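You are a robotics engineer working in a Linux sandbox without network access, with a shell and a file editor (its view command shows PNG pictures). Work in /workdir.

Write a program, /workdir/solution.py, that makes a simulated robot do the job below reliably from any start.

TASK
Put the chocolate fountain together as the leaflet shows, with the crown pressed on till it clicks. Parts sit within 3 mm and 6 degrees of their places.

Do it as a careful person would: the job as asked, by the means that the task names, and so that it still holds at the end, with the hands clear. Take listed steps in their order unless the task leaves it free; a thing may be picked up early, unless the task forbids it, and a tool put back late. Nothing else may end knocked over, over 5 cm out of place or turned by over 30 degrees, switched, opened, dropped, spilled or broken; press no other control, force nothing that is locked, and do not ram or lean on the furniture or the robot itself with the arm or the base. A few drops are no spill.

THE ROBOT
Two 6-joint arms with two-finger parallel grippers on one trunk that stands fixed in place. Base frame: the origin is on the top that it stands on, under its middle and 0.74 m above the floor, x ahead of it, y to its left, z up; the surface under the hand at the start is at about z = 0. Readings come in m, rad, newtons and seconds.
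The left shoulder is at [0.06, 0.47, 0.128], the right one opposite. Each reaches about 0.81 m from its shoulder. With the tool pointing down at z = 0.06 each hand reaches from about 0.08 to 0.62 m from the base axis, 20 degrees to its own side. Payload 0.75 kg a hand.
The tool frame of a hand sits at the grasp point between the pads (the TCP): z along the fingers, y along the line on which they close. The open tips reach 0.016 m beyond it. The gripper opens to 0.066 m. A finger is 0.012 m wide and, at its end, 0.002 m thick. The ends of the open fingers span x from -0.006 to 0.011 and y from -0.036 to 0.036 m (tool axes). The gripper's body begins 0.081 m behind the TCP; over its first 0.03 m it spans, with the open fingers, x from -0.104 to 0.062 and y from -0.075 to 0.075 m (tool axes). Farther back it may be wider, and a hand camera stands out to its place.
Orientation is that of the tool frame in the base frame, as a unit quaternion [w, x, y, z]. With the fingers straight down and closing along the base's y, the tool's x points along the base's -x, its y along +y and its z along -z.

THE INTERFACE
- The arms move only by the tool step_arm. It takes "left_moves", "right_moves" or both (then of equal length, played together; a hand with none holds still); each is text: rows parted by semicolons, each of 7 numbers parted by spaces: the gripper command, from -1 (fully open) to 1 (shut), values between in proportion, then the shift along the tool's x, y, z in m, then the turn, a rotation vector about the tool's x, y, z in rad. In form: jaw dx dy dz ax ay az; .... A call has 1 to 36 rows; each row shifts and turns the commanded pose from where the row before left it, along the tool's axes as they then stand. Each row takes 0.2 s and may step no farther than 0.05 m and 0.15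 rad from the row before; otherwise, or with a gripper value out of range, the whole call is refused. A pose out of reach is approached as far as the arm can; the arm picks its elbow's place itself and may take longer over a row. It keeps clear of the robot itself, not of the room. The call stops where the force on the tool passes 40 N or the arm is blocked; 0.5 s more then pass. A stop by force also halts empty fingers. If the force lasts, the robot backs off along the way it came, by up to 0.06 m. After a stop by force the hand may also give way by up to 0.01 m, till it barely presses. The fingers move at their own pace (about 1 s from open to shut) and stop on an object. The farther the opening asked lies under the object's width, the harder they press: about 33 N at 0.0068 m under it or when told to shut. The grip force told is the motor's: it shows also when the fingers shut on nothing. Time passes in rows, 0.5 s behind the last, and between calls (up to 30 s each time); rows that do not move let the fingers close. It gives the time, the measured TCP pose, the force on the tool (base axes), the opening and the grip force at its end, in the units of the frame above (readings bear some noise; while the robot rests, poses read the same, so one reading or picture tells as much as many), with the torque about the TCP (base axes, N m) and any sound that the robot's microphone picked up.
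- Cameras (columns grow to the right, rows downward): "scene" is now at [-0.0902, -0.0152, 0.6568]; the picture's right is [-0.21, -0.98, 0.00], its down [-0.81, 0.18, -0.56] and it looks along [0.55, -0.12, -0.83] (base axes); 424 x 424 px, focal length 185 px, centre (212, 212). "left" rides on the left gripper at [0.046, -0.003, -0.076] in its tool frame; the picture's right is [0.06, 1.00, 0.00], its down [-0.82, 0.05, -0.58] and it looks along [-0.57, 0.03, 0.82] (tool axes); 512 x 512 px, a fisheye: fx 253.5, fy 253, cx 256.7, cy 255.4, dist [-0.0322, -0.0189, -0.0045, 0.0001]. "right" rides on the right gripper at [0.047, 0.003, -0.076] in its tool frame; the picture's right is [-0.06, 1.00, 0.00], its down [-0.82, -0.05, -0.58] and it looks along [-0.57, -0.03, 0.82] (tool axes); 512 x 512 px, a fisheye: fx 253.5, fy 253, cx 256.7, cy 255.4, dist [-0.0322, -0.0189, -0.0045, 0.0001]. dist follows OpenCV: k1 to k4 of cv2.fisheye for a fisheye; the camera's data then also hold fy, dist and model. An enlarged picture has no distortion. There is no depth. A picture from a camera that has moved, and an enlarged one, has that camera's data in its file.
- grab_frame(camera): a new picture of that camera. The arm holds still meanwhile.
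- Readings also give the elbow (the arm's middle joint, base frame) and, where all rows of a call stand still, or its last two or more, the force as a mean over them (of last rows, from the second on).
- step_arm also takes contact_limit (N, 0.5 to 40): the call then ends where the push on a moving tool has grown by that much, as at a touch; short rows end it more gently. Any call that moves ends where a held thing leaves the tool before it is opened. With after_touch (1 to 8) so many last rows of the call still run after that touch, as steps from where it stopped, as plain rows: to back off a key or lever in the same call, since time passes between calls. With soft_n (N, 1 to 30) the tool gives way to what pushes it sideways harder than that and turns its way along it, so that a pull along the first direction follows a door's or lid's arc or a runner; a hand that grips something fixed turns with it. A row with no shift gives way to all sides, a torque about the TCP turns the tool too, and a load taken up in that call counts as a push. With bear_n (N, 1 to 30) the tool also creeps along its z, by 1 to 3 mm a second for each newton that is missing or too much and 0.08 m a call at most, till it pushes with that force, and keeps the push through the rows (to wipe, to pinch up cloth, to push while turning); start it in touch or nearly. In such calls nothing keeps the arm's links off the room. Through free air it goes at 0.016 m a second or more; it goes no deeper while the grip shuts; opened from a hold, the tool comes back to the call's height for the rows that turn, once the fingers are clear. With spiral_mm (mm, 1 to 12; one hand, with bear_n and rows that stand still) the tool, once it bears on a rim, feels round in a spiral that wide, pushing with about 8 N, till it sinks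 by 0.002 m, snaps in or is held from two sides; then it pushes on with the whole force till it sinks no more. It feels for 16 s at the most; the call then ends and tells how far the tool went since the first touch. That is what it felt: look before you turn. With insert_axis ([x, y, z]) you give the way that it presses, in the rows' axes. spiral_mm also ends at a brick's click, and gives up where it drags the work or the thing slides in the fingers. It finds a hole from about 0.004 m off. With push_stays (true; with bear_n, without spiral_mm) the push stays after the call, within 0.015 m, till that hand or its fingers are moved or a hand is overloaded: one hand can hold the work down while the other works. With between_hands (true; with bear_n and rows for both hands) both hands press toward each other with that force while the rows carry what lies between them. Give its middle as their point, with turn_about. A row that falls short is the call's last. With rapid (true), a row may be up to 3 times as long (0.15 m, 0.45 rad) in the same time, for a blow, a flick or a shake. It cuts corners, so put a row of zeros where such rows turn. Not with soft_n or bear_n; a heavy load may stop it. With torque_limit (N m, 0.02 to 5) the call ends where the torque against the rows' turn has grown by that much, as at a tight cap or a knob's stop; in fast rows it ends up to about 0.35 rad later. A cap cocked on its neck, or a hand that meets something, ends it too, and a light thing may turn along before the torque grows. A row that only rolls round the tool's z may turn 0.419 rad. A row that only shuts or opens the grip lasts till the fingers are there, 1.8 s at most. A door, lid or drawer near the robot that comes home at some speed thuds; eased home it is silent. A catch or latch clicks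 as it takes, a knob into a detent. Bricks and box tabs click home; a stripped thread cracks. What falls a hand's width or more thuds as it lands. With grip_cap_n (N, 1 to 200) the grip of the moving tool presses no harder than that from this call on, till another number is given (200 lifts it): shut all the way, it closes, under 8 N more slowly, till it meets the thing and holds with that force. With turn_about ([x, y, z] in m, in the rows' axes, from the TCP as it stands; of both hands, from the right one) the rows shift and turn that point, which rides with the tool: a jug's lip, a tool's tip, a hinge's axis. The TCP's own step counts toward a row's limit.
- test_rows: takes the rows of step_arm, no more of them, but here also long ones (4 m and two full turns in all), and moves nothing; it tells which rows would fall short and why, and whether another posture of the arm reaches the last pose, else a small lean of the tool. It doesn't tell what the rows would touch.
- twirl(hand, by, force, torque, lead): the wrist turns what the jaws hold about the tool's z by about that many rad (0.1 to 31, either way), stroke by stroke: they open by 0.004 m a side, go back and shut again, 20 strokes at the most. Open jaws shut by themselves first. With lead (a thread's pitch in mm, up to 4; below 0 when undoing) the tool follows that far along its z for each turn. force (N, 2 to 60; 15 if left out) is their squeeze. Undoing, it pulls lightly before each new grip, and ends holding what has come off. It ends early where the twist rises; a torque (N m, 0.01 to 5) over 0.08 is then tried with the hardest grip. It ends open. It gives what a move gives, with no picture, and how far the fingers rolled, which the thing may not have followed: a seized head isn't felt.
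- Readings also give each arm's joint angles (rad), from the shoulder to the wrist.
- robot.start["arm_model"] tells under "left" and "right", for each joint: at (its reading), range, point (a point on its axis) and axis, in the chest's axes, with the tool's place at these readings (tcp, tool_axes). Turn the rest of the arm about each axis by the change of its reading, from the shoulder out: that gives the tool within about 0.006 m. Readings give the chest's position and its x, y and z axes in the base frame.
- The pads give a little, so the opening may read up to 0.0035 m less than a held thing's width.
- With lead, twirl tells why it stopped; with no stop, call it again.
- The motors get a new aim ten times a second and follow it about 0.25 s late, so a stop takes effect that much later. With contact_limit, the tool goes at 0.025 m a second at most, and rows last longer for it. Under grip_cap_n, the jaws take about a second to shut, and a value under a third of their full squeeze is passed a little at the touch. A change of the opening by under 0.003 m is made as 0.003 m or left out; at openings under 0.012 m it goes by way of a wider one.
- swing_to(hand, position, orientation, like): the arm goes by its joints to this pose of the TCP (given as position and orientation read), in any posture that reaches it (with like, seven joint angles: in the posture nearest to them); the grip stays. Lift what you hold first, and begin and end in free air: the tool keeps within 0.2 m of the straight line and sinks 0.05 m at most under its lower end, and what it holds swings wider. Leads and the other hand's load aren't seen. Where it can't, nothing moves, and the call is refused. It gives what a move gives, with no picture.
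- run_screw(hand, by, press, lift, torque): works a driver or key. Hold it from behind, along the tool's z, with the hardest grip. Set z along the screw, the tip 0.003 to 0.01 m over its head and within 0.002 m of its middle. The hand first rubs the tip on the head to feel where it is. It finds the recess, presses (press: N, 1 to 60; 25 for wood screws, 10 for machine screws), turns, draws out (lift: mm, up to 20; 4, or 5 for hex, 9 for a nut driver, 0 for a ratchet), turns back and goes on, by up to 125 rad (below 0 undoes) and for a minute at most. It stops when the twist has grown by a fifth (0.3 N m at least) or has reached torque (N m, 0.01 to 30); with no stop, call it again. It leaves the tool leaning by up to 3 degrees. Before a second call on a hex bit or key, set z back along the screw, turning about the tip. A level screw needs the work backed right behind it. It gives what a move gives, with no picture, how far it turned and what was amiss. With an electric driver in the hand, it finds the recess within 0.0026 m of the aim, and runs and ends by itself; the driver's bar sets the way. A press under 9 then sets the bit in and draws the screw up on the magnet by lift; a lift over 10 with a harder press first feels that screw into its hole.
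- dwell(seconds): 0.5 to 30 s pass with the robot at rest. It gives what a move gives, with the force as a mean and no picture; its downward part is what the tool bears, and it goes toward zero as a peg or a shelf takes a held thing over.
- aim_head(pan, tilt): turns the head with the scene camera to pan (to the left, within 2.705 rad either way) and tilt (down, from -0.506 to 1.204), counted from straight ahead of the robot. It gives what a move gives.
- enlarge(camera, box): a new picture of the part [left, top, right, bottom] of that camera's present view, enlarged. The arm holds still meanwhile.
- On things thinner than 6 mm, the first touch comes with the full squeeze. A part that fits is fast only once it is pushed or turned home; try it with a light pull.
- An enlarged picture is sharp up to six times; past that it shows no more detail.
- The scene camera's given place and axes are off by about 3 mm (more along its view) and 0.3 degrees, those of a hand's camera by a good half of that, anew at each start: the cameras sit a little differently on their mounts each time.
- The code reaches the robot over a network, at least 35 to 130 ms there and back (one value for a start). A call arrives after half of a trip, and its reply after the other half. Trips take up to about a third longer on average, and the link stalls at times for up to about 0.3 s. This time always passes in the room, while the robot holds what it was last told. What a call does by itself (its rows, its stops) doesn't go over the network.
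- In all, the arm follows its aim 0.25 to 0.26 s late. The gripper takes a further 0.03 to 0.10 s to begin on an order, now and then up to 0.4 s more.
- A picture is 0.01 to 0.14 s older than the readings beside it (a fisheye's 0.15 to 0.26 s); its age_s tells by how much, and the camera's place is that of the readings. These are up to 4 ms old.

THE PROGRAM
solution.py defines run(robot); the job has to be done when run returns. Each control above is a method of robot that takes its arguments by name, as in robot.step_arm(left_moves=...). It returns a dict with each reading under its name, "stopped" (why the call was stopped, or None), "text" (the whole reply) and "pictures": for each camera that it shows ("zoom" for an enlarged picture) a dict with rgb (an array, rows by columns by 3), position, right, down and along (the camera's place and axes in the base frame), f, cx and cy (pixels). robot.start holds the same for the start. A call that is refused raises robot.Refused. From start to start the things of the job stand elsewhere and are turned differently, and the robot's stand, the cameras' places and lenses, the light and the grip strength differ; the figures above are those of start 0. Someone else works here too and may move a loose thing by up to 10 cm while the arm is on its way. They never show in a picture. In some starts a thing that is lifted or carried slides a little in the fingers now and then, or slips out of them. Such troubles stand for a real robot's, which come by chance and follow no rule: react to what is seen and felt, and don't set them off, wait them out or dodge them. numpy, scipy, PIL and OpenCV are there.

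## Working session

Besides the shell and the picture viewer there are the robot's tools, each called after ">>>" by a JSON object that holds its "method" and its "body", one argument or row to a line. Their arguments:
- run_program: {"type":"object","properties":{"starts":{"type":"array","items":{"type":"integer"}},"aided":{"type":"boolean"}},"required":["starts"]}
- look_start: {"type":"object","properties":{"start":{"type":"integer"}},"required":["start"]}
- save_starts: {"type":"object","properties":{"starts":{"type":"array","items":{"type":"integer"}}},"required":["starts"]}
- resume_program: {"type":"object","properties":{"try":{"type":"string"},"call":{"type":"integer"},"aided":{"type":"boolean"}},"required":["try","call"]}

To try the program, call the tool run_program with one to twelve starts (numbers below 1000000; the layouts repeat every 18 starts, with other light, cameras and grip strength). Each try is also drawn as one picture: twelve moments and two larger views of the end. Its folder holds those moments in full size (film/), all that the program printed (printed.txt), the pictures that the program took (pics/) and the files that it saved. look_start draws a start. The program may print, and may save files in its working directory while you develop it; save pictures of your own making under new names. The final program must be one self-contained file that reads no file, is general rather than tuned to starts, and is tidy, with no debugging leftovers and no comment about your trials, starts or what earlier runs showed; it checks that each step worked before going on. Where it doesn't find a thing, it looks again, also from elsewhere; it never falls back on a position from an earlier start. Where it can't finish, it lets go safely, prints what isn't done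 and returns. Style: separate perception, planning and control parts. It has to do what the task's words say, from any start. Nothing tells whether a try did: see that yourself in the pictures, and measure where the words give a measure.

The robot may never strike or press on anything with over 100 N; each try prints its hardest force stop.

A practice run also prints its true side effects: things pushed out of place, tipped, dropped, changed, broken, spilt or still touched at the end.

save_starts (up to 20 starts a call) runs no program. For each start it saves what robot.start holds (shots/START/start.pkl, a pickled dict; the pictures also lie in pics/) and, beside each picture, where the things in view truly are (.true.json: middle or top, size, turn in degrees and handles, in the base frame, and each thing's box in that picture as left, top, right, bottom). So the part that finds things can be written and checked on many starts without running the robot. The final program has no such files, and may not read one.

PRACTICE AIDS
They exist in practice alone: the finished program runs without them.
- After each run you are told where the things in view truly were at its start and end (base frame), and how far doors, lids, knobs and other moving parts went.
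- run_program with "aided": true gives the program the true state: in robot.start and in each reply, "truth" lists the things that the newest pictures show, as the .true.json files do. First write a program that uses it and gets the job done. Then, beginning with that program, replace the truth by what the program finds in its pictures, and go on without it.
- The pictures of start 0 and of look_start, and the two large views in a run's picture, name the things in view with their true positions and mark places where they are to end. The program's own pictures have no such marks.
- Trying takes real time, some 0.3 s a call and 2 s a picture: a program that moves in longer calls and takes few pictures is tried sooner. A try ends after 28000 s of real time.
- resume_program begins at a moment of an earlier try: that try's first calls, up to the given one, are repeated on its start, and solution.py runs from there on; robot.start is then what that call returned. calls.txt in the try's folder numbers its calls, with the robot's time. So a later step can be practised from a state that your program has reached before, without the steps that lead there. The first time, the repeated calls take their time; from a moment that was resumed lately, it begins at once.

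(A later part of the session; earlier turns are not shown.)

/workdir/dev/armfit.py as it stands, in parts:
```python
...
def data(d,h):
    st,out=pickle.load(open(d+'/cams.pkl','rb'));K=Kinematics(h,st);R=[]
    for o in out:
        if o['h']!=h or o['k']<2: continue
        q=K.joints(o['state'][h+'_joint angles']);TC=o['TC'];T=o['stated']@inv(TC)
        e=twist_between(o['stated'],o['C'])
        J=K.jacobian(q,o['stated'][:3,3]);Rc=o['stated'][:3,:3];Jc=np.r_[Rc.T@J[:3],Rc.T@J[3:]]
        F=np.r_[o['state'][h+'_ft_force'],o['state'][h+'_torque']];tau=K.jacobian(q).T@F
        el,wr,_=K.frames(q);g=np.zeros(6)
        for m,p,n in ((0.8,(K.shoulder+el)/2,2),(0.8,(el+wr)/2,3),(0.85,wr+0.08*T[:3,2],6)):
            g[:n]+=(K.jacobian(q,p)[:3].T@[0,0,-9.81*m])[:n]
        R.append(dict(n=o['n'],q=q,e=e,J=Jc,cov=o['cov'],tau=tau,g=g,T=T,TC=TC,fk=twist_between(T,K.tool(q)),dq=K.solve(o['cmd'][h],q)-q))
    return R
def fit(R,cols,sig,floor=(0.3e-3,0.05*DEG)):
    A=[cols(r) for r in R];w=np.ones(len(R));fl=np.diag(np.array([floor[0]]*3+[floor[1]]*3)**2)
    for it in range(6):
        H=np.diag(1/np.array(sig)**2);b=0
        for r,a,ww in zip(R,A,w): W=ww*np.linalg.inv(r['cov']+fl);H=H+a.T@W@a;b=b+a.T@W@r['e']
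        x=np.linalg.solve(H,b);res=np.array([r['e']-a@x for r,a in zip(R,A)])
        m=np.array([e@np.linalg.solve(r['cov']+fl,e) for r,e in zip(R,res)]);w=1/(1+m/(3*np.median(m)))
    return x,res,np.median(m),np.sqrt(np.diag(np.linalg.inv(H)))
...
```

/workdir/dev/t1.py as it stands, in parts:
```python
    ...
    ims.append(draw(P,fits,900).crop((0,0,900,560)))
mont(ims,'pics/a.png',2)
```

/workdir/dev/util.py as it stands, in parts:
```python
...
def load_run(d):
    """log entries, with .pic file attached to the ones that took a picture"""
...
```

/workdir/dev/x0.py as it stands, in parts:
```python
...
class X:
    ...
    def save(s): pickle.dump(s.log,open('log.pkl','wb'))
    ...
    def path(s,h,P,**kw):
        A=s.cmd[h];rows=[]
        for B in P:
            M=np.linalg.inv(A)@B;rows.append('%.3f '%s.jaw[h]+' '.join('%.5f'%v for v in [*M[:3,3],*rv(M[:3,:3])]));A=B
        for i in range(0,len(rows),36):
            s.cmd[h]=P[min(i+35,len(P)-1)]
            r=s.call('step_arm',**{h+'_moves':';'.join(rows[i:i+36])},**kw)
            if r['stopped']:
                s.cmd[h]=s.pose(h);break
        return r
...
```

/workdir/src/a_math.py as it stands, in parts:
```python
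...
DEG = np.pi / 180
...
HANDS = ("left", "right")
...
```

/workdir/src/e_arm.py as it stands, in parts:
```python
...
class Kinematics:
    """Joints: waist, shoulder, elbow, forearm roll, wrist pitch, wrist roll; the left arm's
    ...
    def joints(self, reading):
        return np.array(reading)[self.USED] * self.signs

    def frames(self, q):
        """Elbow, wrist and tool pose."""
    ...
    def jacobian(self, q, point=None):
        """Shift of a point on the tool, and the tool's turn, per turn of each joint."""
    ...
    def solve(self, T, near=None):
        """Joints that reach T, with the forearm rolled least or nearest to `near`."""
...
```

```bash
cd /workdir; cat > dev/t2.py <<'E'
import sys; sys.path.insert(0,'dev')
from armfit2 import *
allr=[]
for d in ['runs/006_start0','runs/006_start5','runs/006_start10']:
  for h in HANDS:
    R=data(d,h);i=0;G=[]
    while i<len(R):
        j=i+1
        while j<len(R) and np.abs(R[j]['q']-R[i]['q']).max()<0.08: j+=1
        if j-i>=4: G.append(R[i:j])
        i=j
    rows=[]
    for g in G:
        m=np.median([r['e'] for r in g],0);mt=np.mean([r['dq'] for r in g],0)
        for r in g: rows.append(dict(r,e=r['e']-m,dq=r['dq']-mt))
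    E=np.array([r['e'] for r in rows])*U
    far=np.array([r['e'][:3]+np.cross(r['e'][3:],[0,0,0.35]) for r in rows])*1e3
    x,res,m,sd=fit(rows,lambda r:r['J']*r['dq'],[1]*6,(0.1e-3,0.02*DEG))
    print(d,h,len(G),'sd',1.48*np.median(abs(E),0),'at 0.35m',1.48*np.median(abs(far),0),'gain on cmd-read',x,sd)
E
python3 dev/t2.py
```

```text
runs/006_start0 left 5 sd [0.31 0.33 0.25 0.05 0.06 0.07] at 0.35m [0.46 0.3  0.25] gain on cmd-read [-0.03  0.03 -0.01 -0.13  0.02 -0.02] [0.05 0.02 0.02 0.1  0.04 0.07]
runs/006_start0 right 6 sd [0.74 0.36 0.36 0.08 0.07 0.08] at 0.35m [0.48 0.62 0.36] gain on cmd-read [ 0.01 -0.03 -0.06  0.04 -0.15  0.02] [0.04 0.05 0.03 0.05 0.05 0.05]
runs/006_start5 left 6 sd [0.3  0.24 0.23 0.04 0.03 0.03] at 0.35m [0.35 0.31 0.23] gain on cmd-read [-0.02  0.04 -0.02 -0.07 -0.08 -0.02] [0.03 0.02 0.02 0.07 0.04 0.05]
runs/006_start5 right 6 sd [0.3  0.35 0.33 0.03 0.05 0.05] at 0.35m [0.21 0.18 0.33] gain on cmd-read [-0.03 -0.   -0.01 -0.11 -0.06 -0.04] [0.04 0.04 0.02 0.09 0.08 0.07]
runs/006_start10 left 6 sd [0.5  0.16 0.23 0.05 0.03 0.05] at 0.35m [0.51 0.32 0.23] gain on cmd-read [-0.    0.02 -0.04 -0.09 -0.01 -0.08] [0.03 0.02 0.01 0.05 0.06 0.04]
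runs/006_start10 right 6 sd [0.7  0.54 0.46 0.07 0.1  0.07] at 0.35m [0.39 0.39 0.46] gain on cmd-read [-0.01 -0.03 -0.03  0.06 -0.02 -0.  ] [0.06 0.09 0.02 0.07 0.05 0.07]
```

```bash
cd /workdir
cat > dev/t3.py <<'E'
import sys; sys.path.insert(0,'dev')
from armfit import *
import matplotlib; matplotlib.use('Agg')
E
python3 dev/t3.py 2>&1 | tail -1
cat > dev/t3.py <<'E'
import sys; sys.path.insert(0,'dev')
from armfit import *
W=np.full((900,1800,3),255,np.uint8)
for k,(d,h) in enumerate([('runs/006_start0','left'),('runs/006_start5','right'),('runs/006_start10','left')]):
    L=load_run(d);K=Kinematics(h,L[0]['reply']);R=[]
    for e in L[1:]:
        if e['call']=='step_arm' and h+'_moves' in e['kw']:
            s=e['state'];q=K.joints(s[h+'_joint angles']);qc=K.solve(e['cmd'][h],q)
            if np.hypot(*(K.frames(q)[1]-K.shoulder)[:2])<0.2: continue
            F=np.r_[s.get(h+'_mean force',s[h+'_ft_force']) if 0 else s[h+'_ft_force'],s[h+'_torque']];R.append(np.r_[(qc-q)/DEG,-K.jacobian(q).T@F])
    R=np.array(R)
    for j in range(6):
        o=np.array([150+300*j,150+300*k]);cv2.rectangle(W,tuple(o-145),tuple(o+145),(0,0,0));cv2.line(W,tuple(o-[145,0]),tuple(o+[145,0]),(180,180,180));cv2.line(W,tuple(o-[0,145]),tuple(o+[0,145]),(180,180,180))
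        sc=[35,35,45,250,250,500][j]
        for r in R: cv2.circle(W,(int(o[0]+r[j]*80),int(o[1]-r[6+j]*sc)),2,(200,0,0),-1)
        cv2.putText(W,'j%d +-1.8deg, +-%.1fNm'%(j,145/sc),tuple(o-[140,128]),0,0.45,(0,0,0))
Image.fromarray(W).save('pics/a.png')
E
python3 dev/t3.py
```

```text
ModuleNotFoundError: No module named 'matplotlib'
```

View /workdir/pics/a.png

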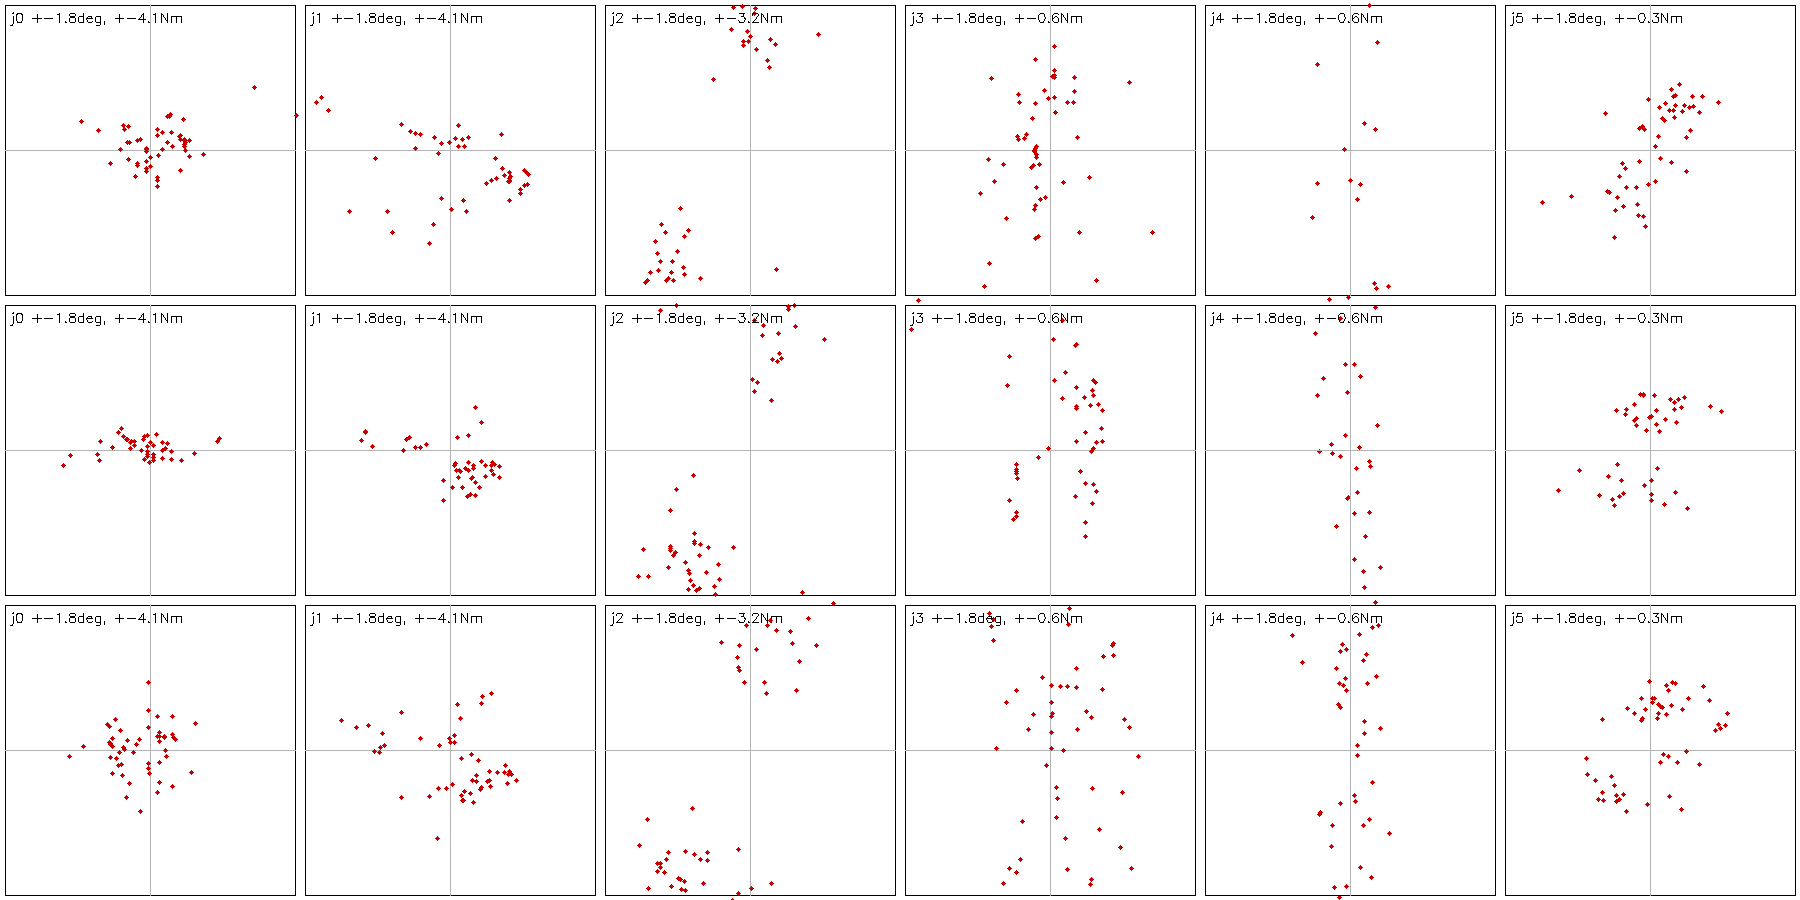

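```bash
cd /workdir; ls -la . src dev runs; wc -l src/*.py dev/*.py
```

```text
.:
total 56
drwxr-xr-x  8 agent agent  4096 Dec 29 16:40 .
drwxr-xr-x 22 root  root   4096 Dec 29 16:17 ..
drwxr-xr-x  2 agent agent  4096 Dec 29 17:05 dev
-rw-r--r--  1 agent agent   618 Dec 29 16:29 mont.py
drwxr-xr-x  2 agent agent  4096 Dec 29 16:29 pics
drwxr-xr-x  9 agent agent  4096 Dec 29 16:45 runs
drwxr-xr-x 20 agent agent  4096 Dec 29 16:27 shots
-rw-r--r--  1 agent agent 11411 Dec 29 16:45 solution.py
drwxr-xr-x  2 agent agent  4096 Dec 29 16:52 src
drwxr-xr-x  3 agent agent  4096 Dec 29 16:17 start0
-rw-r--r--  1 agent agent   467 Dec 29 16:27 tab.py

dev:
total 80
drwxr-xr-x 2 agent agent 4096 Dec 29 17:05 .
drwxr-xr-x 8 agent agent 4096 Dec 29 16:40 ..
-rw-r--r-- 1 agent agent 1980 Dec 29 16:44 V.json
-rw-r--r-- 1 agent agent 1519 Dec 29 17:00 armerr.py
-rw-r--r-- 1 agent agent 2623 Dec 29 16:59 armfit.py
-rw-r--r-- 1 agent agent 1883 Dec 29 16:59 armfit2.py
-rw-r--r-- 1 agent agent 2461 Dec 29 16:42 cal.py
-rw-r--r-- 1 agent agent 3190 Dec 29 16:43 cal2.py
-rw-r--r-- 1 agent agent 1755 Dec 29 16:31 e1.py
-rw-r--r-- 1 agent agent 1569 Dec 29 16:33 e2.py
-rw-r--r-- 1 agent agent 1437 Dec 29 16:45 e3.py
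-rw-r--r-- 1 agent agent  963 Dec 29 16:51 grip.py
-rw-r--r-- 1 agent agent 2526 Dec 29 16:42 prof.py
-rw-r--r-- 1 agent agent 1369 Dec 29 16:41 rect.py
-rw-r--r-- 1 agent agent  508 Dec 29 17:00 t1.py
-rw-r--r-- 1 agent agent  812 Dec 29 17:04 t2.py
-rw-r--r-- 1 agent agent 1157 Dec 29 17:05 t3.py
-rw-r--r-- 1 agent agent  859 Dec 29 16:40 util.py
-rw-r--r-- 1 agent agent 4460 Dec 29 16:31 x0.py

runs:
total 36
drwxr-xr-x 9 agent agent 4096 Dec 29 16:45 .
drwxr-xr-x 8 agent agent 4096 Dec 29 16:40 ..
drwxr-xr-x 3 agent agent 4096 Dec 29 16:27 002_start1
drwxr-xr-x 4 agent agent 4096 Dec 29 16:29 003_start0
drwxr-xr-x 4 agent agent 4096 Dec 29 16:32 004_start0
drwxr-xr-x 4 agent agent 4096 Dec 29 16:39 005_start0
drwxr-xr-x 4 agent agent 4096 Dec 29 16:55 006_start0
drwxr-xr-x 4 agent agent 4096 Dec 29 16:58 006_start10
drwxr-xr-x 4 agent agent 4096 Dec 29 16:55 006_start5

src:
total 44
drwxr-xr-x 2 agent agent 4096 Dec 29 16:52 .
drwxr-xr-x 8 agent agent 4096 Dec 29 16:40 ..
-rw-r--r-- 1 agent agent 1904 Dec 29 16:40 a_math.py
-rw-r--r-- 1 agent agent 6715 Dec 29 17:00 b_shapes.py
-rw-r--r-- 1 agent agent 5697 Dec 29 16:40 c_picture.py
-rw-r--r-- 1 agent agent 7976 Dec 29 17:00 d_match.py
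-rw-r--r-- 1 agent agent 3610 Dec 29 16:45 e_arm.py
-rw-r--r-- 1 agent agent 2712 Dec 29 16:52 f_parts.py
   86 src/a_math.py
  139 src/b_shapes.py
  106 src/c_picture.py
  165 src/d_match.py
   82 src/e_arm.py
   47 src/f_parts.py
   29 dev/armerr.py
   37 dev/armfit.py
   28 dev/armfit2.py
   35 dev/cal.py
   49 dev/cal2.py
   32 dev/e1.py
   32 dev/e2.py
   29 dev/e3.py
   19 dev/grip.py
   24 dev/prof.py
   20 dev/rect.py
   11 dev/t1.py
   19 dev/t2.py
   17 dev/t3.py
   21 dev/util.py
   78 dev/x0.py
 1105 total
```

```bash
cd /workdir; cat src/a_math.py src/b_shapes.py src/c_picture.py
```

```text
"""Assembles the chocolate fountain in the order of its leaflet."""
import itertools

import cv2
import numpy as np
from scipy import ndimage
from scipy.spatial import ConvexHull
from scipy.spatial.transform import Rotation

MM = 1e-3
DEG = np.pi / 180
UP = np.array([0.0, 0.0, 1.0])
HANDS = ("left", "right")


# ======================================================================================
# Rigid motions
# ======================================================================================

def rot(v):
    """Rotation matrix of a rotation vector."""
    return cv2.Rodrigues(np.asarray(v, float))[0]


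def rotvec(R):
    return Rotation.from_matrix(R).as_rotvec()


def pose(p=(0, 0, 0), R=None):
    T = np.eye(4)
    T[:3, 3] = p
    if R is not None:
        T[:3, :3] = R
    return T


def inv(T):
    return pose(-T[:3, :3].T @ T[:3, 3], T[:3, :3].T)


def apply(T, points):
    return np.asarray(points) @ T[:3, :3].T + T[:3, 3]


def nudge(T, twist):
    """T shifted and turned along its own axes."""
    return T @ pose(twist[:3], rot(twist[3:]))


def twist_between(A, B):
    M = inv(A) @ B
    return np.r_[M[:3, 3], rotvec(M[:3, :3])]


def shifted(T, d):
    return pose(T[:3, 3] + d, T[:3, :3])


def turned(T, v, about):
    """T turned by the base-frame rotation vector v about a point."""
    R = rot(v)
    return pose(about + R @ (T[:3, 3] - about), R @ T[:3, :3])


def unit(v):
    return v / (np.linalg.norm(v, axis=-1, keepdims=True) + 1e-12)


def wrap(a, period=2 * np.pi):
    return (a + period / 2) % period - period / 2


def swing(a, b):
    """Rotation vector of the shortest turn that takes direction a to direction b."""
    axis = np.cross(a, b)
    return unit(axis) * np.arctan2(np.linalg.norm(axis), a @ b)


def lean(T):
    return np.arccos(np.clip(T[2, 2], -1, 1))


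def heading(T):
    return np.arctan2(T[1, 0] - T[0, 1], T[0, 0] + T[1, 1])


# ======================================================================================
# Shapes
# ======================================================================================

class Lathe:
    """A turned body, from its closed profile (radius, height in mm, counter-clockwise).

    `faint` lists profile corners that give no dependable edge, `wires` further edges as
    polylines in mm."""

    def __init__(self, profile, faint=(), wires=()):
        self.a = np.array(profile, float) * MM
        self.b = np.roll(self.a, -1, 0)
        d = self.b - self.a
        self.length = np.linalg.norm(d, axis=1)
        self.normal = np.c_[d[:, 1], -d[:, 0]] / self.length[:, None]
        self.faint = set(faint)
        self.wires = [np.array(w, float) * MM for w in wires]
        self.radius, self.height = self.a.max(0)
        self.middle = UP * self.height / 2

    def edges(self, eye, spacing):
        """Points, tangents, curve numbers and outward normals of the edges seen from eye."""
        far, towards = np.hypot(eye[0], eye[1]) + 1e-9, np.arctan2(eye[1], eye[0])
        found = []

        def add(number, phi, rz, tangent, normal):
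            c, s = np.cos(phi), np.sin(phi)
            rz = np.broadcast_to(rz, (len(phi), 2))
            tr, tphi, tz = tangent
            found.append(np.c_[rz[:, 0] * c, rz[:, 0] * s, rz[:, 1],
                               tr * c - tphi * s, tr * s + tphi * c, np.full(len(phi), tz),
                               normal[0] * c, normal[0] * s, np.full(len(phi), normal[1]),
                               np.full(len(phi), number)])

        for i, (r, z) in enumerate(self.a):
            before, after = self.normal[i - 1], self.normal[i]
            if r > 0 and i not in self.faint:
                count = max(12, int(2 * np.pi * r / spacing))
                phi = np.arange(count) * 2 * np.pi / count
                facing = [n[0] * (far * np.cos(phi - towards) - r) + n[1] * (eye[2] - z) > 0
                          for n in (before, after)]
                convex = before[0] * after[1] - before[1] * after[0] > 0
                keep = (facing[0] ^ facing[1]) & convex
                if before @ after < np.cos(40 * DEG):
                    keep |= facing[0] & facing[1]
                add(3 * i, phi[keep], (r, z), (0, 1, 0), unit(before + after))
            if after[0] > 0.05 and not {i, (i + 1) % len(self.a)} <= self.faint:
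                limb = (after[0] * r - after[1] * (eye[2] - z)) / (after[0] * far)
                count = int(round(self.length[i] / spacing))
                if abs(limb) < 1 and count:
                    along = (np.arange(count)[:, None] + 0.5) / count
                    for k, side in ((1, 1), (2, -1)):
                        add(3 * i + k, np.full(count, towards + side * np.arccos(limb)),
                            self.a[i] + along * (self.b[i] - self.a[i]),
                            (-after[1], 0, after[0]), after)
        for k, wire in enumerate(self.wires):
            run = np.r_[0, np.cumsum(np.linalg.norm(np.diff(wire, axis=0), axis=1))]
            count = max(2, int(run[-1] / spacing))
            at = (np.arange(count) + 0.5) / count * run[-1]
            piece = np.searchsorted(run, at) - 1
            tangent = unit(wire[piece + 1] - wire[piece])
            points = wire[piece] + tangent * (at - run[piece])[:, None]
            found.append(np.c_[points, tangent, np.tile(UP, (count, 1)),
                               np.full(count, 3 * len(self.a) + k)])
        rows = np.vstack(found)
        rows = rows[~self.hides(eye, rows[:, :3] + 0.25 * MM * rows[:, 6:9])]
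        return rows[:, :3], rows[:, 3:6], rows[:, 9].astype(int)

    def hides(self, eye, points):
        """Which of the points this body hides from eye."""
        d = eye - points
        miss = np.linalg.norm(np.cross(self.middle - points, unit(d)), axis=1)
        near = miss < np.hypot(self.radius, self.height / 2)
        (x, y, z), (dx, dy, dz) = points[near].T[:, :, None], d[near].T[:, :, None]
        nr, nz = self.normal.T
        rest = (self.normal * self.a).sum(1) - nz * z
        A = nr ** 2 * (dx * dx + dy * dy) - (nz * dz) ** 2
        B = nr ** 2 * (x * dx + y * dy) + rest * nz * dz
        C = nr ** 2 * (x * x + y * y) - rest ** 2
        root = np.sqrt(np.maximum(B * B - A * C, 0))
        A = np.where(np.abs(A) < 1e-18, 1e-18, A)
        hidden = np.zeros(len(points), bool)
        for t in ((-B + root) / A, (-B - root) / A):
            r, h = np.hypot(x + t * dx, y + t * dy) - self.a[:, 0], z + t * dz - self.a[:, 1]
            along = h * nr - r * nz
            hidden[near] |= ((t > 0) & (t < 1) & (np.abs(r * nr + h * nz) < 1e-6)
                             & (along >= 0) & (along <= self.length)).any(1)
        return hidden


class Group:
    """Several shapes, each with its pose in the group, that hide one another."""

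    def __init__(self, members):
        self.members = [(shape, T, inv(T)) for shape, T in members]
        self.middle = np.mean([apply(T, shape.middle) for shape, T in members], 0)

    def edges(self, eye, spacing):
        found = []
        for k, (shape, T, back) in enumerate(self.members):
            points, tangents, curves = shape.edges(apply(back, eye), spacing)
            points = apply(T, points)
            keep = ~self.hides(eye, points + 0.5 * MM * unit(eye - points), but=k)
            found.append((points[keep], tangents[keep] @ T[:3, :3].T, curves[keep] + 200 * k))
        return tuple(np.concatenate(column) for column in zip(*found))

    def hides(self, eye, points, but=None):
        hidden = np.zeros(len(points), bool)
        for k, (shape, _, back) in enumerate(self.members):
            if k != but:
                hidden |= shape.hides(apply(back, eye), apply(back, points))
        return hidden


class Hull:
    """A convex body, from its corners in mm."""

    def __init__(self, corners):
        self.corners = np.array(corners, float) * MM
        self.planes = np.unique(np.round(ConvexHull(self.corners).equations, 7), axis=0)

    @classmethod
    def box(cls, x, y, z):
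        return cls(list(itertools.product(x, y, z)))

    def distance(self, points):
        """A lower bound of the points' distance; below zero inside."""
        return (points @ self.planes[:, :3].T + self.planes[:, 3]).max(-1)

    def hides(self, eye, points, margin=0.0):
        start = points @ self.planes[:, :3].T + self.planes[:, 3] - margin
        rate = (eye - points) @ self.planes[:, :3].T + 1e-12
        t = -start / rate
        enter = np.where(rate < 0, t, 0).max(1)
        leave = np.where(rate > 0, t, 1).min(1)
        return np.maximum(enter, 0) < np.minimum(leave, 1)


# ======================================================================================
# Perception: pictures and their edges
# ======================================================================================

class Picture:
    """A camera picture with its lens, its stated pose and its edge maps."""

    DIRECTIONS = 8

    def __init__(self, data):
        self.rgb = np.asarray(data["rgb"])
        self.size = np.array(self.rgb.shape[1::-1])
        axes = np.column_stack([data["right"], data["down"], data["along"]])
        self.stated = pose(data["position"], Rotation.from_matrix(axes).as_matrix())
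        self.focal = np.array([data["f"], data.get("fy", data["f"])], float)
        self.centre = np.array([data["cx"], data["cy"]], float) - 0.5
        self.dist = np.asarray(data["dist"]) if data.get("model") == "fisheye" else None
        self._gradient, self._maps = None, {}

    def project(self, points):
        """Pixels of points that are given in the camera's frame."""
        xy, z = points[..., :2], points[..., 2:]
        if self.dist is None:
            return self.centre + self.focal * xy / np.maximum(z, 1e-3)
        r = np.linalg.norm(xy, axis=-1, keepdims=True) + 1e-12
        angle = np.arctan2(r, z)
        inner = np.minimum(angle, 1.25)
        bent = angle * (1 + sum(k * inner ** (2 * i + 2) for i, k in enumerate(self.dist)))
        return self.centre + self.focal * xy * bent / r

    def slopes(self, points):
        """Change of the pixels with the points: N x 2 x 3."""
        return np.stack([(self.project(points + d) - self.project(points - d)) / 2e-5
                         for d in np.eye(3) * 1e-5], -1)

    def inside(self, pixels, border=4):
        ok = ((pixels > border) & (pixels < self.size - 1 - border)).all(-1)
        if self.dist is not None:
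            ok &= np.linalg.norm((pixels - self.centre) / self.focal, axis=-1) < 0.98
        return ok

    def gradient(self):
        """Slopes of brightness and of two colour differences, in units of the grain."""
        if self._gradient is None:
            r, g, b = np.moveaxis(self.rgb.astype(np.float32), -1, 0)
            layers = []
            for layer, blur, weight in ((0.3 * r + 0.5 * g + 0.2 * b, 0.8, 1.0),
                                        (r - g, 1.2, 0.4), (b - (r + g) / 2, 1.2, 0.4)):
                layer = cv2.GaussianBlur(layer, (0, 0), blur)
                slope = np.dstack([cv2.Scharr(layer, cv2.CV_32F, 1, 0),
                                   cv2.Scharr(layer, cv2.CV_32F, 0, 1)]) / 32
                layers.append(slope * weight / max(1.48 * np.median(np.abs(slope)), 0.3))
            self._gradient = np.concatenate(layers, -1).astype(np.float32)
        return self._gradient

    def slope_across(self, pixels, normals, offsets):
        """Edge strength on lines across the given edge points: N x len(offsets)."""
        gradient, total = self.gradient(), 0
        tangents = np.c_[-normals[:, 1], normals[:, 0]]
        line = pixels[:, None] + offsets[None, :, None] * normals[:, None]
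        for along in (-1.5, 0, 1.5):
            at = (line + along * tangents[:, None]).astype(np.float32)
            total = total + np.concatenate(
                [cv2.remap(np.ascontiguousarray(gradient[..., k:k + 2]), at, None, cv2.INTER_LINEAR)
                 for k in (0, 2, 4)], -1).reshape(len(pixels), len(offsets), 3, 2)
        across = np.linalg.norm((total * normals[:, None, None]).sum(-1), axis=-1) / 3
        along = np.linalg.norm((total * tangents[:, None, None]).sum(-1), axis=-1) / 3
        return across, along

    def nearness(self, reach):
        """For each edge direction, a map of how near an edge of that direction lies, less
        what is usual round about."""
        if reach not in self._maps:
            g = self.gradient().reshape(*self.rgb.shape[:2], 3, 2)
            xx, yy = (g[..., 0] ** 2).sum(-1), (g[..., 1] ** 2).sum(-1)
            xy = (g[..., 0] * g[..., 1]).sum(-1)
            xx, yy, xy = (cv2.GaussianBlur(m, (0, 0), 0.7) for m in (xx, yy, xy))
            angle = 0.5 * np.arctan2(2 * xy, xx - yy)
            size = np.sqrt(np.hypot(xx - yy, 2 * xy))
            v, u = np.indices(size.shape, dtype=np.float32)
            crest = np.ones(size.shape, bool)
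            for side in (1, -1):
                crest &= size >= cv2.remap(size, u + side * np.cos(angle), v + side * np.sin(angle),
                                           cv2.INTER_LINEAR)
            strength = crest * np.clip((size - 1.5) / (size + 2), 0, 1)
            span = np.arange(-int(2 * reach), int(2 * reach) + 1)
            maps = []
            for k in range(self.DIRECTIONS):
                off = wrap(angle - k * np.pi / self.DIRECTIONS, np.pi)
                layer = (strength * np.exp(-0.5 * (off / (14 * DEG)) ** 2)).astype(np.float32)
                fading = 0.5 * (span / reach) ** 2
                layer = np.log(layer + 1e-4)
                layer = ndimage.grey_dilation(layer, structure=-fading[None])
                layer = np.exp(ndimage.grey_dilation(layer, structure=-fading[:, None]))
                maps.append(layer - 0.7 * cv2.GaussianBlur(layer, (0, 0), 5 * reach))
            self._maps[reach] = np.array(maps)
        return self._maps[reach]

    def score(self, pixels, normals, reach):
        """Nearness of a like-directed edge for each edge point."""
        maps = self.nearness(reach)
        k = np.rint(np.arctan2(normals[..., 1], normals[..., 0]) * self.DIRECTIONS / np.pi)
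        u, v = np.moveaxis(np.clip(np.rint(pixels), 0, self.size - 1).astype(int), -1, 0)
        return maps[k.astype(int) % self.DIRECTIONS, v, u] * self.inside(pixels, 1)
```

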